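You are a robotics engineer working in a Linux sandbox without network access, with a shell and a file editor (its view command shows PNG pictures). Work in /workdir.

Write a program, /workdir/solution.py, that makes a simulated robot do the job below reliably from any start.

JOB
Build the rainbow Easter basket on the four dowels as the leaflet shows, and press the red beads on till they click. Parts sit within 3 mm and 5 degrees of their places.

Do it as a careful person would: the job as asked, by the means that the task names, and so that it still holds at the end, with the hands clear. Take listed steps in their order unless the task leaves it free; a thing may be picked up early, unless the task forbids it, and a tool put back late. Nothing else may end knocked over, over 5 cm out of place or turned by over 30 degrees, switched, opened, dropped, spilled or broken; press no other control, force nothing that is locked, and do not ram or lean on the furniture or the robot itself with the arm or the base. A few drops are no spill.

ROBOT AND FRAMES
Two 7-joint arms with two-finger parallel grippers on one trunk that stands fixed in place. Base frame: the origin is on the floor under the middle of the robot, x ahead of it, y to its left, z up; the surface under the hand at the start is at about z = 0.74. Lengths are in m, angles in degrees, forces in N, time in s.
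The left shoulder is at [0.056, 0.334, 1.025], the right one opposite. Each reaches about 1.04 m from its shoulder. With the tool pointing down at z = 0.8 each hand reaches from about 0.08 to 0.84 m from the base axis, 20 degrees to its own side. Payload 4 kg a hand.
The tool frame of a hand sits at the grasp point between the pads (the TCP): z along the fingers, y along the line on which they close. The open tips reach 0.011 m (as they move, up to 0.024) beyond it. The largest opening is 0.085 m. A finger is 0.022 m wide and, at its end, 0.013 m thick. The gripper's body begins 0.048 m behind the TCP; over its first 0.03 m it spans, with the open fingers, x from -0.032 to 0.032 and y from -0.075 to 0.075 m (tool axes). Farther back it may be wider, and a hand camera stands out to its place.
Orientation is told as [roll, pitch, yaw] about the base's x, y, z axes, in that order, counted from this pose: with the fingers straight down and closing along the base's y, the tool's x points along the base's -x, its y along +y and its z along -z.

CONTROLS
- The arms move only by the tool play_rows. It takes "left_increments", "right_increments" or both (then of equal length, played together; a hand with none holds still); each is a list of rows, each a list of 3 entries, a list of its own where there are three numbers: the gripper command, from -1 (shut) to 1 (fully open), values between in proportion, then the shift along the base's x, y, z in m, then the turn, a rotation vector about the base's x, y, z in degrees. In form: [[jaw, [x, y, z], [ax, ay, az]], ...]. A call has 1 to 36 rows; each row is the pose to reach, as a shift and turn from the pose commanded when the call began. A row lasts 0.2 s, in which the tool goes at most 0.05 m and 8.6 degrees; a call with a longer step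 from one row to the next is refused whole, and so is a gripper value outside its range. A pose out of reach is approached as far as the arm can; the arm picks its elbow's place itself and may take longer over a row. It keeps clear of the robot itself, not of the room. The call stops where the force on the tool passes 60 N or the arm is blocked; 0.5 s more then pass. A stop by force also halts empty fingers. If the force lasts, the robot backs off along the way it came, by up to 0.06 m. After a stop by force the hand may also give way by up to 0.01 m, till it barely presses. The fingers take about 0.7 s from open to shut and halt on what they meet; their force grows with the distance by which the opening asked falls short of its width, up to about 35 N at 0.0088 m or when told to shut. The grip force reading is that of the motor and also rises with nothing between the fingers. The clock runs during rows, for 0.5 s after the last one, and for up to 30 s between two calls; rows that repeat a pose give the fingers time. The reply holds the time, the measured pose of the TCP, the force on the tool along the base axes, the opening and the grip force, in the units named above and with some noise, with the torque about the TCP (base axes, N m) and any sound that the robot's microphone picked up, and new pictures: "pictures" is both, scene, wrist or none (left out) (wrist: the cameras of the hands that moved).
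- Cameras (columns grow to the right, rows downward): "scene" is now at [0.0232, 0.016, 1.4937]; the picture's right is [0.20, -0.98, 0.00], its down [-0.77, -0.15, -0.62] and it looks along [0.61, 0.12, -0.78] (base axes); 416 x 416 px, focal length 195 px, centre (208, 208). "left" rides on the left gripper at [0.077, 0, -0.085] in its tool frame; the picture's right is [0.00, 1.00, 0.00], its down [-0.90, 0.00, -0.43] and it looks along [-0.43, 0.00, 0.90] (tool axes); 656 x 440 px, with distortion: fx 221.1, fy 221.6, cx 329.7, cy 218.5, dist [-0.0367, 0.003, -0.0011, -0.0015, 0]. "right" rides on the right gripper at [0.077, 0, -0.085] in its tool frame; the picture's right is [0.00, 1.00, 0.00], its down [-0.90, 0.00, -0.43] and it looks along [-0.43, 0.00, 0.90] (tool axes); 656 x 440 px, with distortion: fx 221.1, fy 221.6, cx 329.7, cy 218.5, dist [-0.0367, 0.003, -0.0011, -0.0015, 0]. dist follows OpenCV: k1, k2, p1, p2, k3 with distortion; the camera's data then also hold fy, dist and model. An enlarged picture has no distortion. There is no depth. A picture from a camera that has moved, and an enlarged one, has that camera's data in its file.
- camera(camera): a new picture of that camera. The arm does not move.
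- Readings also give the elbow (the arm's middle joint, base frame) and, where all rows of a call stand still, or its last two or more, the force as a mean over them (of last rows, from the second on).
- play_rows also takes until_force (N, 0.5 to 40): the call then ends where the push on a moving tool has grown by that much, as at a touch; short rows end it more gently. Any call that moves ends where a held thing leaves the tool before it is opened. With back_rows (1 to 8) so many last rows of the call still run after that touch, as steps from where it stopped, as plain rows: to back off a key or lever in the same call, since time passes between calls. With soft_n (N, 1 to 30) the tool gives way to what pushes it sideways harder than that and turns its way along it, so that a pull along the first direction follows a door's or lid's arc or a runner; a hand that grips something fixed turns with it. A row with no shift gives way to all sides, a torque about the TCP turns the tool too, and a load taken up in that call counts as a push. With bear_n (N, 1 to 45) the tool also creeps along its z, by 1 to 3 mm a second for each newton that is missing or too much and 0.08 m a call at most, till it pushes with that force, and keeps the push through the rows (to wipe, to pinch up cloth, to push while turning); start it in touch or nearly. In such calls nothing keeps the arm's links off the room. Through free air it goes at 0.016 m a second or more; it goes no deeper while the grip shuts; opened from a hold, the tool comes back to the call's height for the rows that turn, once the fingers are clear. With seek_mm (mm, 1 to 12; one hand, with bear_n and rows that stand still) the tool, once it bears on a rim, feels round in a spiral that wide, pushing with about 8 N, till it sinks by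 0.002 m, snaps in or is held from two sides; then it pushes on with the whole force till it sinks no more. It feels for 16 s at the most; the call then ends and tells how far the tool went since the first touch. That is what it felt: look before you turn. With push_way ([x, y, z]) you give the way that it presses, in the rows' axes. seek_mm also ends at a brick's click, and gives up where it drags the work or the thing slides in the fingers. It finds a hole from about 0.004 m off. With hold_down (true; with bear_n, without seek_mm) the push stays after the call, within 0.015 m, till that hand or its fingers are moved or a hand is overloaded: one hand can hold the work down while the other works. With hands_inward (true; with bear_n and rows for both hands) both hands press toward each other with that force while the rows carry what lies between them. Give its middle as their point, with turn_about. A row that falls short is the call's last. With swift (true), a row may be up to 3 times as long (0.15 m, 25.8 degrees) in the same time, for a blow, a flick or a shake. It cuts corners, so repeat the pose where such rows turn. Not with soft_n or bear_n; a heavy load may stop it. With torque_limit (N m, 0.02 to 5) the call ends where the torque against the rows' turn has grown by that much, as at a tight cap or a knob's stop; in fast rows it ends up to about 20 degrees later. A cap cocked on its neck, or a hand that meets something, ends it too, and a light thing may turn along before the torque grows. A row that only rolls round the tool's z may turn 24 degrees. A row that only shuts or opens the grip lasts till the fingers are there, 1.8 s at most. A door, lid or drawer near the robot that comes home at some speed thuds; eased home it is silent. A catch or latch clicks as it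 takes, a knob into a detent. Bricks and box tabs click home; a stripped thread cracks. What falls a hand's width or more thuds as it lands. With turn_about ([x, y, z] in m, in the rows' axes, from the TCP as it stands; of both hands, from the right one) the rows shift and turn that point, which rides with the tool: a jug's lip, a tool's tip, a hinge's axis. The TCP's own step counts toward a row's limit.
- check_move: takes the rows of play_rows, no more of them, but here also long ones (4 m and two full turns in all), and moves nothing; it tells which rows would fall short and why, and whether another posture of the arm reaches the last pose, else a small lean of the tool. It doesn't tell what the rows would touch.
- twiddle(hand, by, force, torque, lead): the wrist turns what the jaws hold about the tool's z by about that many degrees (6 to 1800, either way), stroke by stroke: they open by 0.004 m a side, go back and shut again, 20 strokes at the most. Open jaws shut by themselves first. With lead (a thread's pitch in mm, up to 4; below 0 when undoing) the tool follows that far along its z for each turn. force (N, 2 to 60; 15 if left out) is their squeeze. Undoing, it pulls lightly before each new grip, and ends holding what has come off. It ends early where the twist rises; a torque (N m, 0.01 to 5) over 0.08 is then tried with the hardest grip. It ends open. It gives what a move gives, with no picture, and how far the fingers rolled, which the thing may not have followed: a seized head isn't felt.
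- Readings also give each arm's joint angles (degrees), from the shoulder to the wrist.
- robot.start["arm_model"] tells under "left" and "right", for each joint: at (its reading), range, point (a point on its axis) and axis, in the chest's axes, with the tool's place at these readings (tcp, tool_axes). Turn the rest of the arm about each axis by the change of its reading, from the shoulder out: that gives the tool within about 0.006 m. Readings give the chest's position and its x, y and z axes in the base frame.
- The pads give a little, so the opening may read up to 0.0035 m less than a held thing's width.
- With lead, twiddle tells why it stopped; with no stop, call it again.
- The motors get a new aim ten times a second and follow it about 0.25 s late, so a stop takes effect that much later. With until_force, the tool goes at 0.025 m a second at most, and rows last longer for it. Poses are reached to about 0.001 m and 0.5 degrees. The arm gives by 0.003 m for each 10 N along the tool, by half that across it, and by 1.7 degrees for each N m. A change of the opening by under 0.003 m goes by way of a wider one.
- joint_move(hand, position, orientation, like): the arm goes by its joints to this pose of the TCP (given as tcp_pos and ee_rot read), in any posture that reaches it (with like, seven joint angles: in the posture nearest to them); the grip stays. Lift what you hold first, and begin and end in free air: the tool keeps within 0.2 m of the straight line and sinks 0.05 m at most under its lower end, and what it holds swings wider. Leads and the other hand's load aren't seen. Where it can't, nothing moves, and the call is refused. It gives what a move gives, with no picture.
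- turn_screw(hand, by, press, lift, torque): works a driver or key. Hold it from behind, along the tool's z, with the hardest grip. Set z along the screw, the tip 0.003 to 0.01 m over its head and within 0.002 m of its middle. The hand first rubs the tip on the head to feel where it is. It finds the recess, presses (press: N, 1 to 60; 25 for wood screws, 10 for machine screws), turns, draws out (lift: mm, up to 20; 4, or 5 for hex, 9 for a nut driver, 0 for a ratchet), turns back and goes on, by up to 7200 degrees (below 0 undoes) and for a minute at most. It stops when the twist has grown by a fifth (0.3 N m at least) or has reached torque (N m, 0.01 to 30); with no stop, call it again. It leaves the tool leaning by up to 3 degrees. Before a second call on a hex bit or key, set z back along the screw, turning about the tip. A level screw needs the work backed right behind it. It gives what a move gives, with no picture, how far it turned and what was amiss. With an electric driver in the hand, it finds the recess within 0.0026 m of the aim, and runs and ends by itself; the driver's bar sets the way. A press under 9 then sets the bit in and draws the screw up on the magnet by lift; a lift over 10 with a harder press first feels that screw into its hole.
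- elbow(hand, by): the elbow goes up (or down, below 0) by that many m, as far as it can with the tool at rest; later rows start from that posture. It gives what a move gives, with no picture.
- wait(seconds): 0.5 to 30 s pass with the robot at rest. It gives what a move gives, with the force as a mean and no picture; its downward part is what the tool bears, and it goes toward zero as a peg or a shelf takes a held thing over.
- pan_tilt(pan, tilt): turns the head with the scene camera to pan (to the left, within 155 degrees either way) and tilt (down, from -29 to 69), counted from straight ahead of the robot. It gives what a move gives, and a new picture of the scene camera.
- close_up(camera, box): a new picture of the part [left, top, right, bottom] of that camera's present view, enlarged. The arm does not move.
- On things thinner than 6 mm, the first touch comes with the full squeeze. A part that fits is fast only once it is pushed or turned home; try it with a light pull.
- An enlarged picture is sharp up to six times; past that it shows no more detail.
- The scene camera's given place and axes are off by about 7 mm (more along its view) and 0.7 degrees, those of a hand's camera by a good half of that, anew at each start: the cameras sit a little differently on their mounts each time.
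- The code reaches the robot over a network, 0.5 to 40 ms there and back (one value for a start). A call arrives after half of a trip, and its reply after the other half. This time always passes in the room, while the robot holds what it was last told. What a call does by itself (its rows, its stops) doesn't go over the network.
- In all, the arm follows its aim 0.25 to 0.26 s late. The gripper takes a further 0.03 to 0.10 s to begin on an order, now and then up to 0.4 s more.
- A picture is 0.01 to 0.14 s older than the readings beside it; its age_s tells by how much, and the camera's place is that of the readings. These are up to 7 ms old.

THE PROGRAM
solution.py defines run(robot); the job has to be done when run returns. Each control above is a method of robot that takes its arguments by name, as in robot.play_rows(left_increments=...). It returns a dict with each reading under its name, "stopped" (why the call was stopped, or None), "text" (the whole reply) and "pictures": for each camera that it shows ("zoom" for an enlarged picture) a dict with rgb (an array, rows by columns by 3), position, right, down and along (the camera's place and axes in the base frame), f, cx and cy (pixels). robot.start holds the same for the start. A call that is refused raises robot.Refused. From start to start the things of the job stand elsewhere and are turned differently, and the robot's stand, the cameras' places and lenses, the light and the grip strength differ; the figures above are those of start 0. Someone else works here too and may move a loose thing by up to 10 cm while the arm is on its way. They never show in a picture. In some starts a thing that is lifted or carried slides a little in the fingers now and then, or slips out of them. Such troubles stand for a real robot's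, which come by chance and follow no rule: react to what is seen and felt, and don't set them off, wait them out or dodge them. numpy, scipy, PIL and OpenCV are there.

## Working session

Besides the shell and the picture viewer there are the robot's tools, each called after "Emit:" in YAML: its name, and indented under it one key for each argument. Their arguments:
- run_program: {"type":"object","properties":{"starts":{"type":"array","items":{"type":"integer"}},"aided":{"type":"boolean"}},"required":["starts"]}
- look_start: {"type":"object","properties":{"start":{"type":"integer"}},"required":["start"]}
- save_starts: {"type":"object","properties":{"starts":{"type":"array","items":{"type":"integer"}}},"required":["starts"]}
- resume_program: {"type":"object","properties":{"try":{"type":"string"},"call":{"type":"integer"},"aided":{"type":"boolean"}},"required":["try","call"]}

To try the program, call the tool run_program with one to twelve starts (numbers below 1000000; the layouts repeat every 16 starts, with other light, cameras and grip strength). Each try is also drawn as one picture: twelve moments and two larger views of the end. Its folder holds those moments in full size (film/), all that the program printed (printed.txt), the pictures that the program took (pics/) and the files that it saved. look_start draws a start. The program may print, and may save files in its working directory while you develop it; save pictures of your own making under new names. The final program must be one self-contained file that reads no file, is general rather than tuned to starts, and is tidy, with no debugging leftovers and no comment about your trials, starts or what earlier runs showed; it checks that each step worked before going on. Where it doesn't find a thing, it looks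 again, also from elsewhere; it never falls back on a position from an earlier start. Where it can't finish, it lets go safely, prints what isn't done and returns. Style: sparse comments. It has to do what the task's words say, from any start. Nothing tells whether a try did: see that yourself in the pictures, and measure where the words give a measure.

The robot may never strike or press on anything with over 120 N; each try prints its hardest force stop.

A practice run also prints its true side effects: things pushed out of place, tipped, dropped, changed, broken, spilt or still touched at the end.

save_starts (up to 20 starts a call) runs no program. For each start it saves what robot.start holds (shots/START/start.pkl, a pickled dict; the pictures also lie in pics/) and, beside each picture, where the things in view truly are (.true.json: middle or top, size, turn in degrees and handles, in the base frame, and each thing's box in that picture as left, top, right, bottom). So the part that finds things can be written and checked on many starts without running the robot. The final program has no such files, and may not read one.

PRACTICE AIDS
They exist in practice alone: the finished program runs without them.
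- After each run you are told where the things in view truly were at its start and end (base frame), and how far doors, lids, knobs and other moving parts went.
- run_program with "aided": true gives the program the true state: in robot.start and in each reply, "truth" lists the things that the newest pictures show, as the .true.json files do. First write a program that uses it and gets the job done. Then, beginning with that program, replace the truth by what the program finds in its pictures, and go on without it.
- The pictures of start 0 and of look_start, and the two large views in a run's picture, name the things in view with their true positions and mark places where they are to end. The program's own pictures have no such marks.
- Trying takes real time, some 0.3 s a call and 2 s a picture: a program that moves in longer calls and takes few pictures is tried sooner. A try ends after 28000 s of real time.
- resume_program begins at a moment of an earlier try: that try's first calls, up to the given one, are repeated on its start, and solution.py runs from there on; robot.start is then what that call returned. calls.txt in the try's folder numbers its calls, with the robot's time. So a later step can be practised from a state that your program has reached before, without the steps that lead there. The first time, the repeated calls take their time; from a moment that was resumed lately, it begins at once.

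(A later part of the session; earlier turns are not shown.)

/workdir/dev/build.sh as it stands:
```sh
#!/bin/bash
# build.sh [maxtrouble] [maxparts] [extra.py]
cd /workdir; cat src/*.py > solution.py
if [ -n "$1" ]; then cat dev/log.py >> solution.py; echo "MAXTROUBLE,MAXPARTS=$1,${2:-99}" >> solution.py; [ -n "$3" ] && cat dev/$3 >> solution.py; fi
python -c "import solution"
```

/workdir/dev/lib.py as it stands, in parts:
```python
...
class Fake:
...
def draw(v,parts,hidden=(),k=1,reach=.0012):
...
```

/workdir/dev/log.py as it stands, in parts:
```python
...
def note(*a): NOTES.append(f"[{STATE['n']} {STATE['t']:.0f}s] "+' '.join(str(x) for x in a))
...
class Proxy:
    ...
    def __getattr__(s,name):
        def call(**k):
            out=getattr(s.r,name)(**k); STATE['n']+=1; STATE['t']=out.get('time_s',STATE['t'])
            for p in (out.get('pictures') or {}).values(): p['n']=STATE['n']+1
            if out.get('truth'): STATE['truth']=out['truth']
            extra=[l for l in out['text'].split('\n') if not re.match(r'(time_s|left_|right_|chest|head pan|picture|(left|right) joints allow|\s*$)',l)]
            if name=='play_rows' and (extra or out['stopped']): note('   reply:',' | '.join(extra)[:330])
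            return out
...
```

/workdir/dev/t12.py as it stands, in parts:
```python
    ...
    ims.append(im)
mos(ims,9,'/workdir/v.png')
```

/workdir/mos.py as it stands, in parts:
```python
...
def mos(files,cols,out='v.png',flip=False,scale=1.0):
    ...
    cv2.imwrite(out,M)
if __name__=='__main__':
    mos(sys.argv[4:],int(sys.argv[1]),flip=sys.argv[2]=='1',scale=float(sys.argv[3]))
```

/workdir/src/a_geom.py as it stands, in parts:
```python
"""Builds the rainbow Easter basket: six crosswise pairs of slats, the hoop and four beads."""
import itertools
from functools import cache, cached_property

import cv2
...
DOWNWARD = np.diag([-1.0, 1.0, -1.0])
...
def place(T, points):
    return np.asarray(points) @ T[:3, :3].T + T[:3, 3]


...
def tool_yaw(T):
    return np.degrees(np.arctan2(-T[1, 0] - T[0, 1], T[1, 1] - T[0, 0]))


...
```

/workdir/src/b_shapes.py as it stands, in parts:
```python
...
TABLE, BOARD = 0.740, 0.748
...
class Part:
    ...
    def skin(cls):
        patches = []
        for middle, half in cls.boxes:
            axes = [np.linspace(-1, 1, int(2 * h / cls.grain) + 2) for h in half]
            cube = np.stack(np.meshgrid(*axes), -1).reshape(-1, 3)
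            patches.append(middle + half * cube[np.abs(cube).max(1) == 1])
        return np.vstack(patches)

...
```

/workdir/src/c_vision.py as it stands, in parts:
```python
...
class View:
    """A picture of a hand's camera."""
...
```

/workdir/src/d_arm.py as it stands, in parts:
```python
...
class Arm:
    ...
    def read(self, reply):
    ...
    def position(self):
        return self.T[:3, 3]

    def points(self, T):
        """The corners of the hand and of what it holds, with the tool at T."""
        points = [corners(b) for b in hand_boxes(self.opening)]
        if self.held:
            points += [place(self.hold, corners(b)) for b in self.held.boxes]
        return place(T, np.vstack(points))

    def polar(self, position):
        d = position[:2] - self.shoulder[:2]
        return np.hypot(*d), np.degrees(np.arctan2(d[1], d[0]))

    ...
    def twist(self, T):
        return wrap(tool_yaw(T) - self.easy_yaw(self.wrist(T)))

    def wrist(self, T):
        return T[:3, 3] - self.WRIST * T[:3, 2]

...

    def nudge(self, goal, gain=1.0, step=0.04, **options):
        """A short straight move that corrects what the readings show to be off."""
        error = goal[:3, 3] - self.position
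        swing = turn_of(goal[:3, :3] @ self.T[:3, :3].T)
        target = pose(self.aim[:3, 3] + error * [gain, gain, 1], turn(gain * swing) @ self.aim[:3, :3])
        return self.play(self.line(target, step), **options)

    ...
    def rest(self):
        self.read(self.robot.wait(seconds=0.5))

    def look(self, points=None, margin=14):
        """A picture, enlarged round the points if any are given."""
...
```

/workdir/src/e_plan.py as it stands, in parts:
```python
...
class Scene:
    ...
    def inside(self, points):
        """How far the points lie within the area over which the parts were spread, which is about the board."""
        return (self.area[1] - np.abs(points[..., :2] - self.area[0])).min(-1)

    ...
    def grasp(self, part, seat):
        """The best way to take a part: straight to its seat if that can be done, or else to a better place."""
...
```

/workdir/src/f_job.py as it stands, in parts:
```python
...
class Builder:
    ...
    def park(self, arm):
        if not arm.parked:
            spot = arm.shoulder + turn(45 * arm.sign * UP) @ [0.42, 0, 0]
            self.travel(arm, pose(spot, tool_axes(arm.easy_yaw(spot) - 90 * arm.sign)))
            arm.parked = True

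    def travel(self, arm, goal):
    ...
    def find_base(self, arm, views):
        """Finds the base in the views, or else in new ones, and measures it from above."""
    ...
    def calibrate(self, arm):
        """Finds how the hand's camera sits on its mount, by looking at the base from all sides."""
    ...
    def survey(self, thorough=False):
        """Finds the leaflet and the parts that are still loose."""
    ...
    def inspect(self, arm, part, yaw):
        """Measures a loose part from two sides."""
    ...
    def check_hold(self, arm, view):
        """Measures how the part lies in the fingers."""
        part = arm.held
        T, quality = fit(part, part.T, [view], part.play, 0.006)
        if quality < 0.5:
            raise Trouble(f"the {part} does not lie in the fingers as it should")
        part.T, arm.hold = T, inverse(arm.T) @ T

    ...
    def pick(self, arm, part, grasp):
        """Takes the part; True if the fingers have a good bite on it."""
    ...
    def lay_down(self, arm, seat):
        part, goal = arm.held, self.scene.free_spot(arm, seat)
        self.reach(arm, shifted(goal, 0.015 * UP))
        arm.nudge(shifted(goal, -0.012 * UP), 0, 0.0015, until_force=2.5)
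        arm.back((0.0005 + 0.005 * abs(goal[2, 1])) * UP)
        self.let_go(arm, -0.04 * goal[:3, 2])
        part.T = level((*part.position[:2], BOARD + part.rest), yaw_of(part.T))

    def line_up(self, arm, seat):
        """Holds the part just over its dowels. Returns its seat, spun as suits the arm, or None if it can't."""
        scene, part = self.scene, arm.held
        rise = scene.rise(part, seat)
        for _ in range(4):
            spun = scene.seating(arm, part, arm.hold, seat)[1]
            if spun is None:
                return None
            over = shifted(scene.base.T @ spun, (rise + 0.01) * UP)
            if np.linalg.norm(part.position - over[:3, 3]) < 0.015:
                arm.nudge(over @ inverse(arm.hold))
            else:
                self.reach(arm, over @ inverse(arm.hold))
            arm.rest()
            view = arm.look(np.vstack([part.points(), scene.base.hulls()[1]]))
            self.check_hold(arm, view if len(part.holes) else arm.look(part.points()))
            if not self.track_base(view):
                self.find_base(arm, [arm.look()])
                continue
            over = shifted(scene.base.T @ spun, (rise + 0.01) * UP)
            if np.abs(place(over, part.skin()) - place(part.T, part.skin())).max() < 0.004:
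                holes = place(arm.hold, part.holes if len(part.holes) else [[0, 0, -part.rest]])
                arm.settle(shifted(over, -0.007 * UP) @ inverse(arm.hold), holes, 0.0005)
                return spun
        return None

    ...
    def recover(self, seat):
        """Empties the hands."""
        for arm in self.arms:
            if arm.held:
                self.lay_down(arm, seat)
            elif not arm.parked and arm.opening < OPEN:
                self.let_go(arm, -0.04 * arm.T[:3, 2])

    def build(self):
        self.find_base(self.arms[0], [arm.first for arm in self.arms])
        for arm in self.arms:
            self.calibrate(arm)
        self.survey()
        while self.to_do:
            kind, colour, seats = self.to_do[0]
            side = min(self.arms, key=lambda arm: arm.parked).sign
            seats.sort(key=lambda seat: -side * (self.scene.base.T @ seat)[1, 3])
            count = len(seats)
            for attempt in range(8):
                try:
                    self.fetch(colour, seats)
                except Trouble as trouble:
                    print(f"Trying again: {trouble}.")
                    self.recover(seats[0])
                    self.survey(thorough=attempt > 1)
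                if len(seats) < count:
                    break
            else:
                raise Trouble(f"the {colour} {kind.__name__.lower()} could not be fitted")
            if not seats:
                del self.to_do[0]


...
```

```bash
cd /workdir; python - <<'E'
p='src/d_arm.py'; s=open(p).read()
s=s.replace('''    def nudge(self''','''    def untangle(self):
        """Brings the elbow back over the line from the shoulder to the wrist if it has strayed far."""
        easy = [-self.sign * self.polar(self.wrist(self.T))[1], 25, 0, 85, 0, 75, -self.sign * self.twist(self.T)]
        if np.abs(self.joints - easy)[[0, 2, 4, 6]].max() > 75:
            angles = Rotation.from_matrix(self.T[:3, :3] @ DOWNWARD).as_euler("xyz", degrees=True)
            with suppress(self.robot.Refused):
                self.read(self.robot.joint_move(hand=self.side, position=self.position.tolist(),
                                                orientation=angles.tolist(), like=[float(a) for a in easy]))
                self.aim = self.T.copy()

    def nudge(self''')
open(p,'w').write(s)
p='src/a_geom.py'; s=open(p).read()
s=s.replace("import itertools\n","import itertools\nfrom contextlib import suppress\n")
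open(p,'w').write(s)
p='src/f_job.py'; s=open(p).read()
s=s.replace('''            arm.parked = True
''','''            arm.untangle()
            arm.parked = True
''')
s=s.replace('''    def build(self):
''','''    def build(self):
        for arm in self.arms:
            self.park(arm)
''')
s=s.replace("place(part.T, part.skin())).max() < 0.004:\n                holes","place(part.T, part.skin())).max() < 0.007:\n                holes")
open(p,'w').write(s)
p='dev/log.py'; s=open(p).read()
s=s.replace("            if name=='play_rows' and (extra or out['stopped']): note('   reply:',' | '.join(extra)[:330])","""            extra=[l.split('; the commanded')[0] for l in extra if 'changed by as much as was asked' not in l]
            if name in('play_rows','joint_move') and extra: note('   reply:',' | '.join(extra)[:260])
            if name=='joint_move': note('joint_move',out[k['hand']+'_joint angles'])""")
open(p,'w').write(s)
E
cat > dev/odd.py <<'E'
def build(self):
    for arm in self.arms: self.park(arm)
    self.find_base(self.arms[0], [arm.first for arm in self.arms])
    for arm in self.arms: self.calibrate(arm)
    self.survey(); sc=self.scene
    for part in sorted(sc.loose,key=lambda p:p.position[1]):
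        if sc.inside(part.position)>.035 or isinstance(part,Hoop): continue
        seats=[s for k,c,s in self.to_do if c==part.colour][0]; seat=min(seats,key=lambda T:abs((sc.base.T@T)[1,3]-part.position[1]))
        note('======',part,part.position)
        for attempt in range(3):
            try:
                arm,g,_=sc.grasp(part,seat); self.inspect(arm,part,tool_yaw(g.T))
                if part.position[2]>BOARD+.004 and abs(part.T[2,2])>.995: break
                arm,g,d=sc.grasp(part,seat); self.pick(arm,part,g)
                arm.rest()
                try: self.check_hold(arm,arm.look(part.points()))
                except Trouble: pass
                self.lay_down(arm,seat)
            except Trouble as e:
                print(e); self.recover(seat)
Builder.build=build
E
cat > dev/n.sh <<'E'
#!/bin/bash
# n.sh run-prefix : condensed notes
for d in /workdir/runs/$1*; do echo "#### $d"; grep -E "${2:-TROUBLE|reply|SHORT|joint_move|Error|line [0-9]+}" $d/notes.txt | cut -c1-${3:-220}; done
E
chmod +x dev/n.sh; dev/build.sh 9 99 odd.py
```

```text
(no output)
```

Emit:
run_program:
  starts: [1,2,3,11,12,10,14,15]

```text
start 1: the program ran to its end; ended at 42 s after 23 calls; force stops 0; side effects: none; picture: runs/011_start1/film.png
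truly, at the start (base frame, m): dowel base middle [0.452, 0.075, 0.794], turned -90.0 degrees; basket slat middle [0.433, -0.195, 0.752], turned 10.0 degrees; basket slat middle [0.488, 0.254, 0.752], turned 89.0 degrees; basket slat middle [0.735, 0.069, 0.744], turned 94.0 degrees; basket slat middle [0.666, 0.299, 0.752], turned -84.0 degrees; basket slat middle [0.404, 0.251, 0.752], turned -81.0 degrees; basket slat middle [0.557, -0.125, 0.752], turned -92.0 degrees; basket slat middle [0.557, 0.275, 0.752], turned -92.0 degrees; basket slat middle [0.542, -0.325, 0.752], turned -6.0 degrees; basket slat middle [0.692, -0.097, 0.752], turned 77.0 degrees; basket slat middle [0.449, 0.275, 0.752], turned -90.0 degrees; basket slat middle [0.348, -0.085, 0.749], turned 88.0 degrees; basket slat middle [0.407, 0.465, 0.752], turned -125.0 degrees; basket hoop middle [0.625, 0.075, 0.792], turned -90.0 degrees; wooden bead middle [0.716, 0.207, 0.749], turned -16.0 degrees; wooden bead middle [0.546, 0.476, 0.757], turned 89.0 degrees
truly, at the end (base frame, m): dowel base middle [0.452, 0.075, 0.794], turned -90.0 degrees; basket slat middle [0.433, -0.195, 0.752], turned 10.0 degrees; basket slat middle [0.488, 0.254, 0.752], turned 89.0 degrees; basket slat middle [0.735, 0.069, 0.744], turned 94.0 degrees; basket slat middle [0.666, 0.299, 0.752], turned -84.0 degrees; basket slat middle [0.404, 0.251, 0.752], turned -81.0 degrees; basket slat middle [0.557, -0.125, 0.752], turned -92.0 degrees; basket slat middle [0.557, 0.275, 0.752], turned -92.0 degrees; basket slat middle [0.542, -0.325, 0.752], turned -6.0 degrees; basket slat middle [0.692, -0.097, 0.752], turned 77.0 degrees; basket slat middle [0.449, 0.275, 0.752], turned -90.0 degrees; basket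 slat middle [0.348, -0.085, 0.749], turned 88.0 degrees; basket slat middle [0.407, 0.465, 0.752], turned -125.0 degrees; basket hoop middle [0.625, 0.075, 0.792], turned -90.0 degrees; wooden bead middle [0.716, 0.207, 0.749], turned -16.0 degrees; wooden bead middle [0.418, -0.325, 0.757], turned -155.0 degrees
Stopped: the base is not to be seen. Not fitted: 2 purple slat, 2 blue slat, 2 green slat, 2 yellow slat, 2 orange slat, 2 pink slat, 1 white hoop, 4 red bead.
time 42 calls 23 troubles 1

start 2: the program ran to its end; ended at 393 s after 216 calls; force stops 0; side effects: none; picture: runs/011_start2/film.png
truly, at the start (base frame, m): dowel base middle [0.302, 0.075, 0.794], turned -90.0 degrees; basket slat middle [0.299, -0.125, 0.752], turned -90.0 degrees; basket slat middle [0.408, 0.449, 0.752], turned -135.0 degrees; basket slat middle [0.422, -0.263, 0.752], turned -91.0 degrees; basket slat middle [0.498, 0.334, 0.752], turned 84.0 degrees; basket slat middle [0.286, 0.395, 0.752], turned -128.0 degrees; basket slat middle [0.581, -0.005, 0.744], turned -88.0 degrees; basket slat middle [0.407, 0.308, 0.752], turned -78.0 degrees; basket slat middle [0.564, -0.212, 0.751], turned 34.0 degrees; basket slat middle [0.245, -0.125, 0.752], turned -92.0 degrees; basket slat middle [0.195, 0.306, 0.744], turned 92.0 degrees; basket slat middle [0.366, -0.223, 0.752], turned 74.0 degrees; basket slat middle [0.564, 0.298, 0.744], turned -89.0 degrees; basket hoop middle [0.483, 0.038, 0.792], turned -4.0 degrees; wooden bead middle [0.304, 0.297, 0.757], turned -49.0 degrees; wooden bead middle [0.441, 0.17, 0.757], turned 171.0 degrees
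truly, at the end (base frame, m): dowel base middle [0.303, 0.075, 0.794], turned -90.0 degrees; basket slat middle [0.299, -0.125, 0.752], turned -90.0 degrees; basket slat middle [0.409, 0.449, 0.752], turned -135.0 degrees; basket slat middle [0.422, -0.263, 0.752], turned -91.0 degrees; basket slat middle [0.499, 0.334, 0.752], turned 84.0 degrees; basket slat middle [0.287, 0.395, 0.752], turned -128.0 degrees; basket slat middle [0.326, 0.221, 0.752], turned -30.0 degrees; basket slat middle [0.408, 0.308, 0.752], turned -78.0 degrees; basket slat middle [0.421, -0.099, 0.752], turned 15.0 degrees; basket slat middle [0.245, -0.125, 0.752], turned -92.0 degrees; basket slat middle [0.202, 0.307, 0.744], turned 90.0 degrees; basket slat middle [0.366, -0.223, 0.752], turned 74.0 degrees; basket slat middle [0.56, 0.298, 0.744], turned -90.0 degrees; basket hoop middle [0.484, 0.038, 0.792], turned -4.0 degrees; wooden bead middle [0.305, 0.297, 0.757], turned -49.0 degrees; wooden bead middle [0.442, 0.17, 0.757], turned 171.0 degrees
the fingers missed the pink slat
the fingers missed the pink slat
the fingers missed the pink slat
the fingers missed the orange slat
the fingers missed the orange slat
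the fingers missed the orange slat
time 394 calls 216 troubles 6

start 3: the program ran to its end; ended at 190 s after 122 calls; force stops 0; side effects: none; picture: runs/011_start3/film.png
truly, at the start (base frame, m): dowel base middle [0.348, 0.039, 0.794], turned -164.0 degrees; basket slat middle [0.362, -0.138, 0.752], turned -90.0 degrees; basket slat middle [0.426, 0.277, 0.752], turned 94.0 degrees; basket slat middle [0.409, -0.324, 0.752], turned 4.0 degrees; basket slat middle [0.596, 0.271, 0.752], turned -112.0 degrees; basket slat middle [0.294, 0.226, 0.752], turned 91.0 degrees; basket slat middle [0.47, -0.139, 0.752], turned -92.0 degrees; basket slat middle [0.36, 0.432, 0.752], turned 138.0 degrees; basket slat middle [0.596, -0.173, 0.752], turned -74.0 degrees; basket slat middle [0.292, -0.232, 0.752], turned 79.0 degrees; basket slat middle [0.364, 0.262, 0.752], turned -90.0 degrees; basket slat middle [0.416, -0.139, 0.752], turned -88.0 degrees; basket slat middle [0.526, 0.261, 0.752], turned -90.0 degrees; basket hoop middle [0.57, 0.048, 0.792], turned -177.0 degrees; wooden bead middle [0.243, 0.398, 0.749], turned 67.0 degrees; wooden bead middle [0.499, 0.41, 0.757], turned -4.0 degrees
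truly, at the end (base frame, m): dowel base middle [0.348, 0.039, 0.794], turned -164.0 degrees; basket slat middle [0.362, -0.138, 0.752], turned -90.0 degrees; basket slat middle [0.426, 0.277, 0.752], turned 94.0 degrees; basket slat middle [0.409, -0.324, 0.752], turned 4.0 degrees; basket slat middle [0.596, 0.271, 0.752], turned -112.0 degrees; basket slat middle [0.294, 0.226, 0.752], turned 91.0 degrees; basket slat middle [0.47, -0.139, 0.752], turned -92.0 degrees; basket slat middle [0.36, 0.432, 0.752], turned 138.0 degrees; basket slat middle [0.596, -0.173, 0.752], turned -74.0 degrees; basket slat middle [0.292, -0.232, 0.752], turned 79.0 degrees; basket slat middle [0.364, 0.262, 0.752], turned -90.0 degrees; basket slat middle [0.416, -0.139, 0.752], turned -88.0 degrees; basket slat middle [0.526, 0.261, 0.752], turned -90.0 degrees; basket hoop middle [0.57, 0.048, 0.792], turned -177.0 degrees; wooden bead middle [0.453, 0.156, 0.757], turned 68.0 degrees; wooden bead middle [0.499, 0.41, 0.757], turned -4.0 degrees
time 190 calls 122 troubles 0

start 11: the program ran to its end; ended at 42 s after 25 calls; force stops 0; side effects: none; picture: runs/011_start11/film.png
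truly, at the start (base frame, m): dowel base middle [0.352, 0.075, 0.794], turned -90.0 degrees; basket slat middle [0.248, 0.103, 0.744], turned -90.0 degrees; basket slat middle [0.479, 0.475, 0.752], turned 37.0 degrees; basket slat middle [0.511, -0.125, 0.752], turned -90.0 degrees; basket slat middle [0.594, 0.237, 0.752], turned 66.0 degrees; basket slat middle [0.295, 0.275, 0.752], turned -92.0 degrees; basket slat middle [0.457, -0.125, 0.752], turned -92.0 degrees; basket slat middle [0.457, 0.275, 0.752], turned -92.0 degrees; basket slat middle [0.565, -0.125, 0.752], turned -88.0 degrees; basket slat middle [0.328, -0.144, 0.752], turned 26.0 degrees; basket slat middle [0.366, 0.31, 0.752], turned 118.0 degrees; basket slat middle [0.34, -0.343, 0.752], turned -142.0 degrees; basket slat middle [0.511, 0.275, 0.752], turned -90.0 degrees; basket hoop middle [0.537, 0.058, 0.792], turned -46.0 degrees; wooden bead middle [0.632, 0.333, 0.749], turned -89.0 degrees; wooden bead middle [0.559, 0.367, 0.757], turned -37.0 degrees
truly, at the end (base frame, m): dowel base middle [0.352, 0.075, 0.794], turned -90.0 degrees; basket slat middle [0.248, 0.103, 0.744], turned -90.0 degrees; basket slat middle [0.479, 0.475, 0.752], turned 37.0 degrees; basket slat middle [0.511, -0.125, 0.752], turned -90.0 degrees; basket slat middle [0.594, 0.237, 0.752], turned 66.0 degrees; basket slat middle [0.295, 0.275, 0.752], turned -92.0 degrees; basket slat middle [0.457, -0.125, 0.752], turned -92.0 degrees; basket slat middle [0.457, 0.275, 0.752], turned -92.0 degrees; basket slat middle [0.565, -0.125, 0.752], turned -88.0 degrees; basket slat middle [0.328, -0.144, 0.752], turned 26.0 degrees; basket slat middle [0.366, 0.31, 0.752], turned 118.0 degrees; basket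 slat middle [0.34, -0.343, 0.752], turned -142.0 degrees; basket slat middle [0.511, 0.275, 0.752], turned -90.0 degrees; basket hoop middle [0.537, 0.058, 0.792], turned -46.0 degrees; wooden bead middle [0.632, 0.333, 0.749], turned -89.0 degrees; wooden bead middle [0.559, 0.367, 0.757], turned -37.0 degrees
Stopped: the base is not to be seen. Not fitted: 2 purple slat, 2 blue slat, 2 green slat, 2 yellow slat, 2 orange slat, 2 pink slat, 1 white hoop, 4 red bead.
time 42 calls 25 troubles 1

start 12: the program ran to its end; ended at 44 s after 28 calls; force stops 0; side effects: none; picture: runs/011_start12/film.png
truly, at the start (base frame, m): dowel base middle [0.528, 0.06, 0.794], turned 174.0 degrees; basket slat middle [0.404, 0.044, 0.749], turned -90.0 degrees; basket slat middle [0.553, 0.275, 0.752], turned -88.0 degrees; basket slat middle [0.661, -0.125, 0.752], turned -90.0 degrees; basket slat middle [0.715, 0.275, 0.752], turned -88.0 degrees; basket slat middle [0.495, 0.501, 0.749], turned 0.0 degrees; basket slat middle [0.581, -0.108, 0.752], turned 46.0 degrees; basket slat middle [0.601, 0.304, 0.752], turned -93.0 degrees; basket slat middle [0.736, -0.189, 0.752], turned -53.0 degrees; basket slat middle [0.436, -0.176, 0.752], turned 98.0 degrees; basket slat middle [0.407, 0.256, 0.752], turned -74.0 degrees; basket slat middle [0.568, -0.281, 0.752], turned 51.0 degrees; basket slat middle [0.674, 0.417, 0.752], turned 89.0 degrees; basket hoop middle [0.719, 0.092, 0.792], turned -159.0 degrees; wooden bead middle [0.605, 0.453, 0.757], turned -149.0 degrees; wooden bead middle [0.786, 0.267, 0.749], turned 72.0 degrees
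truly, at the end (base frame, m): dowel base middle [0.528, 0.06, 0.794], turned 174.0 degrees; basket slat middle [0.404, 0.044, 0.749], turned -90.0 degrees; basket slat middle [0.553, 0.275, 0.752], turned -88.0 degrees; basket slat middle [0.661, -0.125, 0.752], turned -90.0 degrees; basket slat middle [0.715, 0.275, 0.752], turned -88.0 degrees; basket slat middle [0.495, 0.501, 0.749], turned 0.0 degrees; basket slat middle [0.581, -0.108, 0.752], turned 46.0 degrees; basket slat middle [0.601, 0.304, 0.752], turned -93.0 degrees; basket slat middle [0.736, -0.189, 0.752], turned -53.0 degrees; basket slat middle [0.436, -0.176, 0.752], turned 98.0 degrees; basket slat middle [0.407, 0.256, 0.752], turned -74.0 degrees; basket slat middle [0.568, -0.281, 0.752], turned 51.0 degrees; basket slat middle [0.674, 0.417, 0.752], turned 89.0 degrees; basket hoop middle [0.719, 0.092, 0.792], turned -159.0 degrees; wooden bead middle [0.605, 0.453, 0.757], turned -149.0 degrees; wooden bead middle [0.786, 0.267, 0.749], turned 72.0 degrees
Stopped: the base is not to be seen. Not fitted: 2 purple slat, 2 blue slat, 2 green slat, 2 yellow slat, 2 orange slat, 2 pink slat, 1 white hoop, 4 red bead.
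time 44 calls 28 troubles 1

start 10: the program ran to its end; ended at 250 s after 155 calls; force stops 0; side effects: none; picture: runs/011_start10/film.png
truly, at the start (base frame, m): dowel base middle [0.411, 0.105, 0.794], turned 95.0 degrees; basket slat middle [0.359, -0.095, 0.752], turned -13.0 degrees; basket slat middle [0.467, 0.338, 0.752], turned -80.0 degrees; basket slat middle [0.561, -0.07, 0.752], turned -91.0 degrees; basket slat middle [0.439, 0.536, 0.752], turned -140.0 degrees; basket slat middle [0.352, 0.334, 0.752], turned -93.0 degrees; basket slat middle [0.482, -0.11, 0.752], turned -88.0 degrees; basket slat middle [0.662, 0.327, 0.751], turned 97.0 degrees; basket slat middle [0.655, -0.158, 0.749], turned 89.0 degrees; basket slat middle [0.41, -0.286, 0.752], turned 170.0 degrees; basket slat middle [0.406, 0.333, 0.752], turned -91.0 degrees; basket slat middle [0.563, -0.234, 0.752], turned -118.0 degrees; basket slat middle [0.568, 0.33, 0.752], turned -91.0 degrees; basket hoop middle [0.619, 0.146, 0.792], turned 70.0 degrees; wooden bead middle [0.345, 0.493, 0.757], turned 0.0 degrees; wooden bead middle [0.542, 0.49, 0.757], turned 23.0 degrees
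truly, at the end (base frame, m): dowel base middle [0.411, 0.105, 0.794], turned 95.0 degrees; basket slat middle [0.359, -0.095, 0.752], turned -13.0 degrees; basket slat middle [0.467, 0.338, 0.752], turned -80.0 degrees; basket slat middle [0.561, -0.07, 0.752], turned -91.0 degrees; basket slat middle [0.439, 0.536, 0.752], turned -140.0 degrees; basket slat middle [0.352, 0.334, 0.752], turned -93.0 degrees; basket slat middle [0.482, -0.11, 0.752], turned -88.0 degrees; basket slat middle [0.503, 0.451, 0.752], turned -180.0 degrees; basket slat middle [0.615, -0.046, 0.752], turned 91.0 degrees; basket slat middle [0.41, -0.286, 0.752], turned 170.0 degrees; basket slat middle [0.406, 0.333, 0.752], turned -91.0 degrees; basket slat middle [0.563, -0.234, 0.752], turned -118.0 degrees; basket slat middle [0.568, 0.33, 0.752], turned -91.0 degrees; basket hoop middle [0.619, 0.146, 0.792], turned 70.0 degrees; wooden bead middle [0.345, 0.493, 0.757], turned 0.0 degrees; wooden bead middle [0.542, 0.49, 0.757], turned 23.0 degrees
the yellow slat slipped out of the fingers
time 250 calls 155 troubles 1

start 14: the program ran to its end; ended at 280 s after 170 calls; force stops 0; side effects: none; picture: runs/011_start14/film.png
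truly, at the start (base frame, m): dowel base middle [0.367, 0.018, 0.794], turned -90.0 degrees; basket slat middle [0.366, -0.182, 0.752], turned -90.0 degrees; basket slat middle [0.417, 0.219, 0.752], turned -88.0 degrees; basket slat middle [0.558, -0.1, 0.752], turned -68.0 degrees; basket slat middle [0.449, 0.442, 0.752], turned 71.0 degrees; basket slat middle [0.309, 0.218, 0.752], turned -92.0 degrees; basket slat middle [0.383, -0.331, 0.752], turned 172.0 degrees; basket slat middle [0.619, 0.267, 0.752], turned 114.0 degrees; basket slat middle [0.442, -0.208, 0.752], turned 88.0 degrees; basket slat middle [0.312, -0.182, 0.752], turned -92.0 degrees; basket slat middle [0.363, 0.218, 0.752], turned -90.0 degrees; basket slat middle [0.254, -0.175, 0.744], turned -90.0 degrees; basket slat middle [0.525, 0.219, 0.752], turned -90.0 degrees; basket hoop middle [0.553, 0.059, 0.792], turned -168.0 degrees; wooden bead middle [0.486, 0.189, 0.757], turned -40.0 degrees; wooden bead middle [0.602, 0.173, 0.757], turned 144.0 degrees
truly, at the end (base frame, m): dowel base middle [0.367, 0.018, 0.794], turned -90.0 degrees; basket slat middle [0.366, -0.182, 0.752], turned -90.0 degrees; basket slat middle [0.417, 0.219, 0.752], turned -88.0 degrees; basket slat middle [0.558, -0.1, 0.752], turned -68.0 degrees; basket slat middle [0.402, 0.342, 0.752], turned 0.0 degrees; basket slat middle [0.309, 0.218, 0.752], turned -92.0 degrees; basket slat middle [0.383, -0.331, 0.752], turned 172.0 degrees; basket slat middle [0.514, -0.154, 0.752], turned 105.0 degrees; basket slat middle [0.442, -0.208, 0.752], turned 88.0 degrees; basket slat middle [0.312, -0.182, 0.752], turned -92.0 degrees; basket slat middle [0.363, 0.218, 0.752], turned -90.0 degrees;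 basket slat middle [0.254, -0.175, 0.744], turned -90.0 degrees; basket slat middle [0.525, 0.219, 0.752], turned -90.0 degrees; basket hoop middle [0.553, 0.059, 0.792], turned -168.0 degrees; wooden bead middle [0.486, 0.189, 0.757], turned -40.0 degrees; blue t-shirt middle [0.361, -0.688, 0.763]
the fingers missed the pink slat
the fingers missed the pink slat
the fingers missed the pink slat
time 280 calls 170 troubles 3

start 15: the program ran to its end; ended at 242 s after 149 calls; force stops 0; side effects: none; picture: runs/011_start15/film.png
truly, at the start (base frame, m): dowel base middle [0.418, 0.174, 0.794], turned -91.0 degrees; basket slat middle [0.456, -0.215, 0.752], turned 155.0 degrees; basket slat middle [0.474, 0.59, 0.752], turned 135.0 degrees; basket slat middle [0.572, -0.03, 0.752], turned -91.0 degrees; basket slat middle [0.643, 0.326, 0.752], turned 72.0 degrees; basket slat middle [0.296, 0.22, 0.744], turned -93.0 degrees; basket slat middle [0.524, 0.002, 0.752], turned -94.0 degrees; basket slat middle [0.501, 0.401, 0.752], turned 50.0 degrees; basket slat middle [0.701, -0.083, 0.75], turned 175.0 degrees; basket slat middle [0.356, -0.025, 0.752], turned -93.0 degrees; basket slat middle [0.43, 0.302, 0.752], turned -176.0 degrees; basket slat middle [0.464, -0.027, 0.752], turned -89.0 degrees; basket slat middle [0.582, 0.37, 0.752], turned -91.0 degrees; basket hoop middle [0.591, 0.169, 0.792], turned -91.0 degrees; wooden bead middle [0.294, 0.478, 0.749], turned -97.0 degrees; wooden bead middle [0.655, 0.459, 0.757], turned -134.0 degrees
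truly, at the end (base frame, m): dowel base middle [0.418, 0.174, 0.794], turned -91.0 degrees; basket slat middle [0.456, -0.215, 0.752], turned 155.0 degrees; basket slat middle [0.474, 0.59, 0.752], turned 135.0 degrees; basket slat middle [0.572, -0.03, 0.752], turned -91.0 degrees; basket slat middle [0.643, 0.326, 0.752], turned 72.0 degrees; basket slat middle [0.425, 0.408, 0.752], turned 45.0 degrees; basket slat middle [0.524, 0.002, 0.752], turned -94.0 degrees; basket slat middle [0.501, 0.401, 0.752], turned 50.0 degrees; basket slat middle [0.44, -0.135, 0.752], turned -180.0 degrees; basket slat middle [0.356, -0.025, 0.752], turned -93.0 degrees; basket slat middle [0.43, 0.302, 0.752], turned -176.0 degrees; basket slat middle [0.464, -0.027, 0.752], turned -89.0 degrees; basket slat middle [0.582, 0.37, 0.752], turned -91.0 degrees; basket hoop middle [0.591, 0.169, 0.792], turned -91.0 degrees; wooden bead middle [0.376, 0.44, 0.757], turned -98.0 degrees; wooden bead middle [0.421, -0.072, 0.757], turned 157.0 degrees
time 242 calls 149 troubles 0
```

```bash
cd /workdir; dev/n.sh '011_start1/' . | head -12; for s in 2 10 14; do dev/n.sh 011_start$s 'TROUBLE|reply|SHORT|joint_move|===|pick|grasp.*y-?[0-9]+\.[1-9]|lay_down|fit.*pics\[[0-9]+\]' 190| grep -v "fit green base"; done
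```

```text
#### /workdir/runs/011_start1/calls.txt
#### /workdir/runs/011_start1/film
#### /workdir/runs/011_start1/film.png
#### /workdir/runs/011_start1/fits.pkl
#### /workdir/runs/011_start1/notes.txt
#### /workdir/runs/011_start1/pics
#### /workdir/runs/011_start1/printed.txt
#### /workdir/runs/011_start1/solution.py
#### /workdir/runs/011_start2
[49 77s] ====== red bead [ 0.2561 -0.323   0.752 ]
[55 98s] ====== red bead [ 0.2301 -0.273   0.752 ]
[61 104s] ====== yellow slat [ 0.5641 -0.213   0.752 ]
[71 124s]    fit yellow slat pics[72] q=0.99 d=[0.2 0.1 0. ] r=[ 0.  0. -0.]
[76 131s] pick True right at [ 0.5656 -0.2109  0.8158] F[0.  1.  0.3] w0.018 hold z 0.0236 planned 0.0229
[78 132s]    fit yellow slat pics[79] q=0.78 d=[-1.1 -0.1  0.1] r=[ 0.5  0.1 -0. ]
[83 146s] lay_down right at [ 0.4215 -0.099   0.8165] F[-0.2 -0.8  0.3] w0.0288
[83 146s] grasp yellow slat [ 0.4207 -0.0991  0.7525] y15.3 rp[ 0. -0.] left direct=True lean[ 0. -0.] off0.000 bite3.5 room14 span0.0180 tw65 0.3s
[90 158s] ====== green slat [ 0.5801 -0.007   0.752 ]
[96 167s] grasp green slat [ 0.581  -0.0052  0.7445] y91.8 rp[ 0. -0.] left direct=True lean[ 0. -0.] off0.000 bite3.5 room9 span0.0180 tw-55 4.5s
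[99 175s]    fit green slat pics[100] q=0.98 d=[ 0.1  0.3 -0. ] r=[ 0.  0. -0.]
[104 182s] pick True left at [ 0.5807 -0.0056  0.8073] F[ 1.2 -0.9 -0.4] w0.0181 hold z 0.0202 planned 0.0209
[106 183s]    fit green slat pics[107] q=0.98 d=[ 0.7  0.1 -1.2] r=[-0.1 -0.1  0.2]
[111 196s] lay_down left at [0.3262 0.2197 0.814 ] F[-0.3  0.9 -0.5] w0.0288
[111 196s] grasp green slat [0.3255 0.2205 0.7525] y150.2 rp[ 0. -0.] left direct=True lean[ 0. -0.] off0.000 bite3.5 room14 span0.0180 tw-7 0.2s
[117 202s] ====== pink slat [0.5621 0.299  0.752 ]
[123 212s] grasp pink slat [0.5644 0.2981 0.7445] y91.5 rp[ 0. -0.] left direct=True lean[-12.  -0.] off-0.012 bite1.2 room9 span0.0180 tw86 5.1s
[127 226s]    fit pink slat pics[128] q=0.98 d=[0.6 0.1 0. ] r=[ 0.  0. -0.]
[130 229s] TROUBLE in pick the fingers missed the pink slat
[132 231s] grasp pink slat [0.5643 0.2988 0.7445] y91.4 rp[0. 0.] left direct=True lean[-12.  -0.] off0.012 bite1.2 room9 span0.0180 tw-94 5.8s
[142 255s]    fit pink slat pics[143] q=0.98 d=[-0.2  0.4 -0. ] r=[0. 0. 0.]
[146 260s] TROUBLE in pick the fingers missed the pink slat
[148 263s] grasp pink slat [0.5587 0.2979 0.7445] y90.1 rp[0. 0.] left direct=True lean[-0. -0.] off0.012 bite3.5 room9 span0.0180 tw96 4.6s
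[155 278s] grasp pink slat [0.559  0.2984 0.7445] y90.1 rp[ 0. -0.] left direct=True lean[ 0. -0.] off0.012 bite3.5 room9 span0.0180 tw95 4.7s
[158 286s]    fit pink slat pics[159] q=0.99 d=[0.2 0.  0. ] r=[-0.  0.  0.]
[162 291s] TROUBLE in pick the fingers missed the pink slat
[164 293s] ====== orange slat [0.1961 0.307  0.752 ]
[166 309s]    reply: right hand out of reach, approached as far as the arm can: row 35 (row 35: the arm would meet the other arm; short by 0.018 m and 1.0 degrees)
[166 309s] travel SHORT goal [0.1279 0.2546 0.877 ] lean[ 0. -0.] tw9 str0.615 right at [0.1704 0.2413 0.8813] F[ 0.1 -0.1 -0.5] w0.0851 j[77.7 44.7 -2.1 70.5  1.2 64.5 10.5]
[171 312s] grasp orange slat [0.1953 0.3061 0.7445] y91.8 rp[ 0. -0.] right direct=True lean[ 0. -0.] off0.000 bite3.5 room9 span0.0180 tw14 3.2s
[174 319s]    fit orange slat pics[175] q=0.85 d=[-0.   0.2  0. ] r=[-0.   0.  -0.1]
[177 323s] TROUBLE in pick the fingers missed the orange slat
[179 325s] grasp orange slat [0.1951 0.3061 0.7445] y91.7 rp[-0.  0.] right direct=True lean[12.  0.] off0.012 bite1.2 room9 span0.0180 tw16 4.1s
[180 331s]    reply: right hand out of reach, approached as far as the arm can: row 4 (row 4: the arm would meet the other arm; short by 0.005 m and 0.0 degrees)
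[180 331s] travel SHORT goal [0.1266 0.2541 0.8695] lean[ 0. -0.] tw9 str0.612 right at [0.1761 0.2925 0.8702] F[-0.3 -0.1  0.2] w0.0852 j[78.4 52.8 -1.9 55.9  1.4 71.3 11.5]
[185 334s] grasp orange slat [0.1956 0.3056 0.7445] y91.7 rp[ 0. -0.] right direct=True lean[12.  0.] off0.012 bite1.2 room9 span0.0180 tw16 3.7s
[188 342s]    fit orange slat pics[189] q=0.82 d=[0.1 0.2 0. ] r=[-0.  0.  0.]
[191 346s]    reply: stopped in row 1 (right hand): the held thing left the tool
[191 346s] TROUBLE in pick the fingers missed the orange slat
[193 348s] grasp orange slat [0.1954 0.3056 0.7445] y91.7 rp[-0.  0.] right direct=True lean[-0. -0.] off-0.012 bite3.5 room9 span0.0180 tw14 4.5s
[194 354s]    reply: right hand out of reach, approached as far as the arm can: row 4 (row 4: the arm would meet the other arm; short by 0.013 m and 2.0 degrees)
[194 354s] travel SHORT goal [0.127  0.2536 0.8695] lean[ 0. -0.] tw9 str0.612 right at [0.1753 0.272  0.8714] F[ 0.2  0.4 -0.1] w0.0853 j[75.6 44.4 -4.6 74.   1.8 53.8 11.8]
[199 357s] grasp orange slat [0.2023 0.3067 0.7445] y89.9 rp[ 0. -0.] right direct=True lean[ 0. -0.] off-0.012 bite3.5 room9 span0.0180 tw12 4.3s
[202 365s]    fit orange slat pics[203] q=0.88 d=[-0.2  0.2  0. ] r=[-0.  0. -0.]
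[205 370s] TROUBLE in pick the fingers missed the orange slat
[207 372s] ====== purple slat [0.4081 0.449  0.752 ]
#### /workdir/runs/011_start10
[55 83s] ====== orange slat [ 0.413  -0.2864  0.752 ]
[64 105s] ====== yellow slat [ 0.655  -0.1584  0.752 ]
[70 113s] grasp yellow slat [ 0.6546 -0.1573  0.7496] y89.1 rp[36.9 -0.3] right direct=False lean[ 0. 10.] off-0.000 bite3.2 room14 span0.0201 tw74 6.2s
[74 123s]    fit yellow slat pics[75] q=0.96 d=[-0.4  0.1 -0. ] r=[-0. -0.  0.]
[79 131s] pick True right at [ 0.6599 -0.1549  0.8122] F[-0.2  0.4  0.2] w0.0188 hold z 0.0207 planned 0.0211
[81 132s]    fit yellow slat pics[82] q=0.73 d=[-3.2 -0.  -1.7] r=[-3.3 -0.1  0.2]
[83 140s]    reply: stopped in row 9 (right hand): the held thing left the tool
[83 140s] TROUBLE in lay_down the yellow slat slipped out of the fingers
[85 142s] grasp yellow slat [ 0.6159 -0.0463  0.7601] y89.9 rp[23.5  0. ] right direct=False lean[-0.  5.] off0.000 bite3.5 room14 span0.0199 tw64 15.1s
[93 164s] ====== purple slat [ 0.359  -0.0944  0.752 ]
[101 178s] ====== yellow slat [0.661  0.3316 0.752 ]
[109 188s] grasp yellow slat [0.662  0.3279 0.7501] y97.2 rp[18.4 -3.2] left direct=True lean[ 1. 14.] off0.006 bite0.3 room14 span0.0186 tw-82 4.2s
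[113 197s]    fit yellow slat pics[114] q=0.97 d=[-0.3 -0.2  0. ] r=[ 0. -0. -0.]
[120 205s] pick True left at [0.6685 0.3363 0.8139] F[-0.4  0.6 -0.5] w0.0177 hold z 0.0225 planned 0.0228
[122 206s]    fit yellow slat pics[123] q=0.99 d=[-1.8  0.3  0.9] r=[-1.6  0.8 -0.3]
[128 221s] lay_down left at [0.4954 0.4509 0.8156] F[ 0.3  0.5 -0.4] w0.0286
[128 221s] grasp yellow slat [0.5037 0.4513 0.7525] y-179.8 rp[ 0. -0.] left direct=True lean[ 0. -0.] off0.000 bite3.5 room14 span0.0180 tw-15 0.0s
[134 226s] ====== green slat [0.351  0.3356 0.752 ]
[141 233s] ====== red bead [0.343  0.4956 0.752 ]
[148 241s] ====== blue slat [0.441  0.5376 0.752 ]
#### /workdir/runs/011_start14
[49 74s] ====== green slat [ 0.3835 -0.3313  0.752 ]
[56 95s] ====== red bead [ 0.5175 -0.3173  0.752 ]
[62 102s] ====== pink slat [ 0.2575 -0.1753  0.752 ]
[68 109s] grasp pink slat [ 0.254  -0.1748  0.7445] y90.4 rp[ 0. -0.] right direct=True lean[ 0. -0.] off-0.006 bite3.5 room9 span0.0180 tw51 3.6s
[71 116s]    fit pink slat pics[72] q=0.96 d=[-0.4 -0.2 -0. ] r=[ 0. -0. -0.]
[74 120s] TROUBLE in pick the fingers missed the pink slat
[76 122s] grasp pink slat [ 0.2542 -0.1752  0.7445] y90.4 rp[ 0. -0.] right direct=True lean[0. 0.] off0.006 bite3.5 room9 span0.0180 tw-129 4.0s
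[83 136s] grasp pink slat [ 0.2545 -0.1745  0.7445] y90.4 rp[ 0. -0.] right direct=True lean[ 0. -0.] off0.006 bite3.5 room9 span0.0180 tw-129 4.0s
[86 143s]    fit pink slat pics[87] q=0.99 d=[ 0.2  0.1 -0. ] r=[0.  0.  0.1]
[90 148s] TROUBLE in pick the fingers missed the pink slat
[92 151s] grasp pink slat [ 0.2543 -0.1743  0.7445] y90.5 rp[0. 0.] left direct=True lean[-0. -0.] off0.000 bite3.5 room9 span0.0180 tw-21 4.3s
[99 169s] grasp pink slat [ 0.2544 -0.1748  0.7445] y90.3 rp[ 0. -0.] left direct=True lean[ 0. -0.] off0.000 bite3.5 room9 span0.0180 tw-21 4.9s
[102 178s]    fit pink slat pics[103] q=0.99 d=[-0.2  0.2 -0. ] r=[-0.   0.   0.1]
[107 183s] TROUBLE in pick the fingers missed the pink slat
[109 186s] ====== red bead [0.6015 0.1727 0.752 ]
[115 194s] ====== yellow slat [0.6175 0.2707 0.752 ]
[121 201s] grasp yellow slat [0.6186 0.2672 0.7518] y113.6 rp[12.8 -4.6] left direct=False lean[4. 2.] off-0.000 bite-0.0 room14 span0.0195 tw-57 6.7s
[124 211s]    fit yellow slat pics[125] q=0.93 d=[-0.2 -0.  -0. ] r=[-0.  0. -0.]
[129 218s] pick True left at [0.62   0.2655 0.8149] F[-0.2 -1.2 -0.4] w0.0184 hold z 0.0223 planned 0.0225
[131 219s]    fit yellow slat pics[132] q=0.98 d=[ 0.7  0.4 -1.1] r=[-3.4 -0.   0.1]
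[136 233s] lay_down left at [ 0.5139 -0.1542  0.817 ] F[0.8 0.  1. ] w0.0293
[142 238s] ====== blue slat [0.4495 0.4427 0.752 ]
[148 247s] grasp blue slat [0.4491 0.4425 0.7521] y71.4 rp[1.2 6. ] left direct=True lean[-6.  2.] off0.012 bite2.8 room14 span0.0182 tw53 0.4s
[151 252s]    fit blue slat pics[152] q=0.99 d=[ 0.1 -0.  -0. ] r=[-0. -0.  0.]
[156 258s] pick True left at [0.447  0.4354 0.8174] F[ 1.4  0.1 -0.4] w0.018 hold z 0.0219 planned 0.0211
[158 259s]    fit blue slat pics[159] q=0.98 d=[-0.9  0.1  0.2] r=[-1.5 -0.1  0. ]
[163 272s] lay_down left at [0.391  0.3416 0.8152] F[ 0.1  0.  -0.4] w0.0286
[163 272s] grasp blue slat [0.4021 0.3416 0.7525] y0.1 rp[ 0. -0.] left direct=True lean[ 0. -0.] off0.000 bite3.5 room14 span0.0180 tw-1 0.0sgrep: /workdir/runs/011_start1/calls.txt/notes.txt: Not a directory
grep: /workdir/runs/011_start1/film/notes.txt: No such file or directory
grep: /workdir/runs/011_start1/film.png/notes.txt: Not a directory
grep: /workdir/runs/011_start1/fits.pkl/notes.txt: Not a directory
grep: /workdir/runs/011_start1/notes.txt/notes.txt: Not a directory
grep: /workdir/runs/011_start1/pics/notes.txt: No such file or directory
grep: /workdir/runs/011_start1/printed.txt/notes.txt: Not a directory
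grep: /workdir/runs/011_start1/solution.py/notes.txt: Not a directory
```

```bash
cd /workdir; for s in 1 11 12; do cut -c1-200 runs/011_start$s/notes.txt | head -9; echo; done; cat > dev/df.py <<'E'
# df.py run idx... : draw logged fits by picture number
from lib import *
def load(run):
    return pickle.load(open(f'/workdir/runs/{run}/fits.pkl','rb'))
def views(run,F):
    V=[]
    for v in F['views']:
        a=Fake(v['side']); a.T=v['tool']; a.width=v['width']; a.mount=v['mount']; p=dict(v['pic'])
        f=glob.glob(f"/workdir/runs/{run}/pics/{p['n']:03d}_*.png")[0]; p['rgb']=cv2.imread(f)[...,::-1].copy(); V.append(View(p,a))
    return V
if __name__=='__main__':
    ims=[]
    for arg in sys.argv[2:]:
        run,ns=arg.split(':'); L=load(run)
        for n in ns.split(','):
            F=[F for F in L if any(v['pic'].get('n')==int(n.rstrip('b')) for v in F['views']) and (F['kind']=='Base')==n.endswith('b')][-1]
            part=globals()[F['kind']](F['colour'],F['R'])
            for v in views(run,F):
                im=draw(v,[part],F['hidden']); cv2.putText(im,f"{run[4:]} {v.picture['n']} q{F['q']:.2f}",(3,18),0,.6,(0,255,255),2); ims.append(im)
    mos(ims,int(sys.argv[1]),'/workdir/v.png')
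E
cd dev; python df.py 3 011_start1:5b 011_start11:5b 011_start12:5b; cat ../mos.py
```

```text
[6 17s]    fit green base pics[7] q=0.30 d=[-11.2  -0.7  -0. ] r=[-0.  -0.  -3.5]
[12 23s]    fit green base pics[13] q=0.36 d=[-1.8  3.9 -0. ] r=[0.  0.  0.5]
[18 31s]    fit green base pics[19] q=0.37 d=[-3.4 -0.3 -0. ] r=[0.  0.  0.6]
[22 35s] TROUBLE in find_base the base is not to be seen

[5 14s]    fit green base pics[6] q=0.19 d=[-11.8  -3.1  -0. ] r=[-0.  -0.  -3.1]
[11 21s]    fit green base pics[12] q=0.36 d=[-1.1  3.1 -0. ] r=[0.  0.  0.1]
[18 30s]    fit green base pics[19] q=0.36 d=[-1.3  5.3 -0. ] r=[0.  0.  0.1]
[24 38s]    fit green base pics[25] q=0.36 d=[-1.1  5.2 -0. ] r=[0.  0.  0.1]
[24 38s] TROUBLE in find_base the base is not to be seen

[6 17s]    fit green base pics[7] q=0.48 d=[-3.3 -0.5  0. ] r=[-0.  -0.  -2.3]
[13 24s]    fit green base pics[14] q=0.49 d=[ 1.3 -2.   0. ] r=[-0.  -0.   1.7]
[20 32s]    fit green base pics[21] q=0.46 d=[2.6 2.3 0. ] r=[-0.  -0.   1.7]
[27 41s]    fit green base pics[28] q=0.48 d=[-2.2 -8.9  0. ] r=[-0.  -0.   1.7]
[27 41s] TROUBLE in find_base the base is not to be seen

import cv2,sys,numpy as np
def mos(files,cols,out='v.png',flip=False,scale=1.0):
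    ims=[cv2.imread(f) if isinstance(f,str) else f for f in files]
    if flip: ims=[i[::-1,::-1] for i in ims]
    h=max(i.shape[0] for i in ims); w=max(i.shape[1] for i in ims)
    rows=(len(ims)+cols-1)//cols
    M=np.zeros((rows*h,cols*w,3),np.uint8)
    for k,i in enumerate(ims):
        M[k//cols*h:k//cols*h+i.shape[0],k%cols*w:k%cols*w+i.shape[1]]=i
    if scale!=1: M=cv2.resize(M,None,fx=scale,fy=scale,interpolation=cv2.INTER_AREA)
    cv2.imwrite(out,M)
if __name__=='__main__':
    mos(sys.argv[4:],int(sys.argv[1]),flip=sys.argv[2]=='1',scale=float(sys.argv[3]))Traceback (most recent call last):
  File "/workdir/dev/df.py", line 16, in <module>
    F=[F for F in L if any(v['pic'].get('n')==int(n.rstrip('b')) for v in F['views']) and (F['kind']=='Base')==n.endswith('b')][-1]
      ~~~~~~~~~~~~~~~~~~~~~~~~~~~~~~~~~~~~~~~~~~~~~~~~~~~~~~~~~~~~~~~~~~~~~~~~~~~~~~~~~~~~~~~~~~~~~~~~~~~~~~~~~~~~~~~~~~~~~~~~~^^^^
IndexError: list index out of range
```

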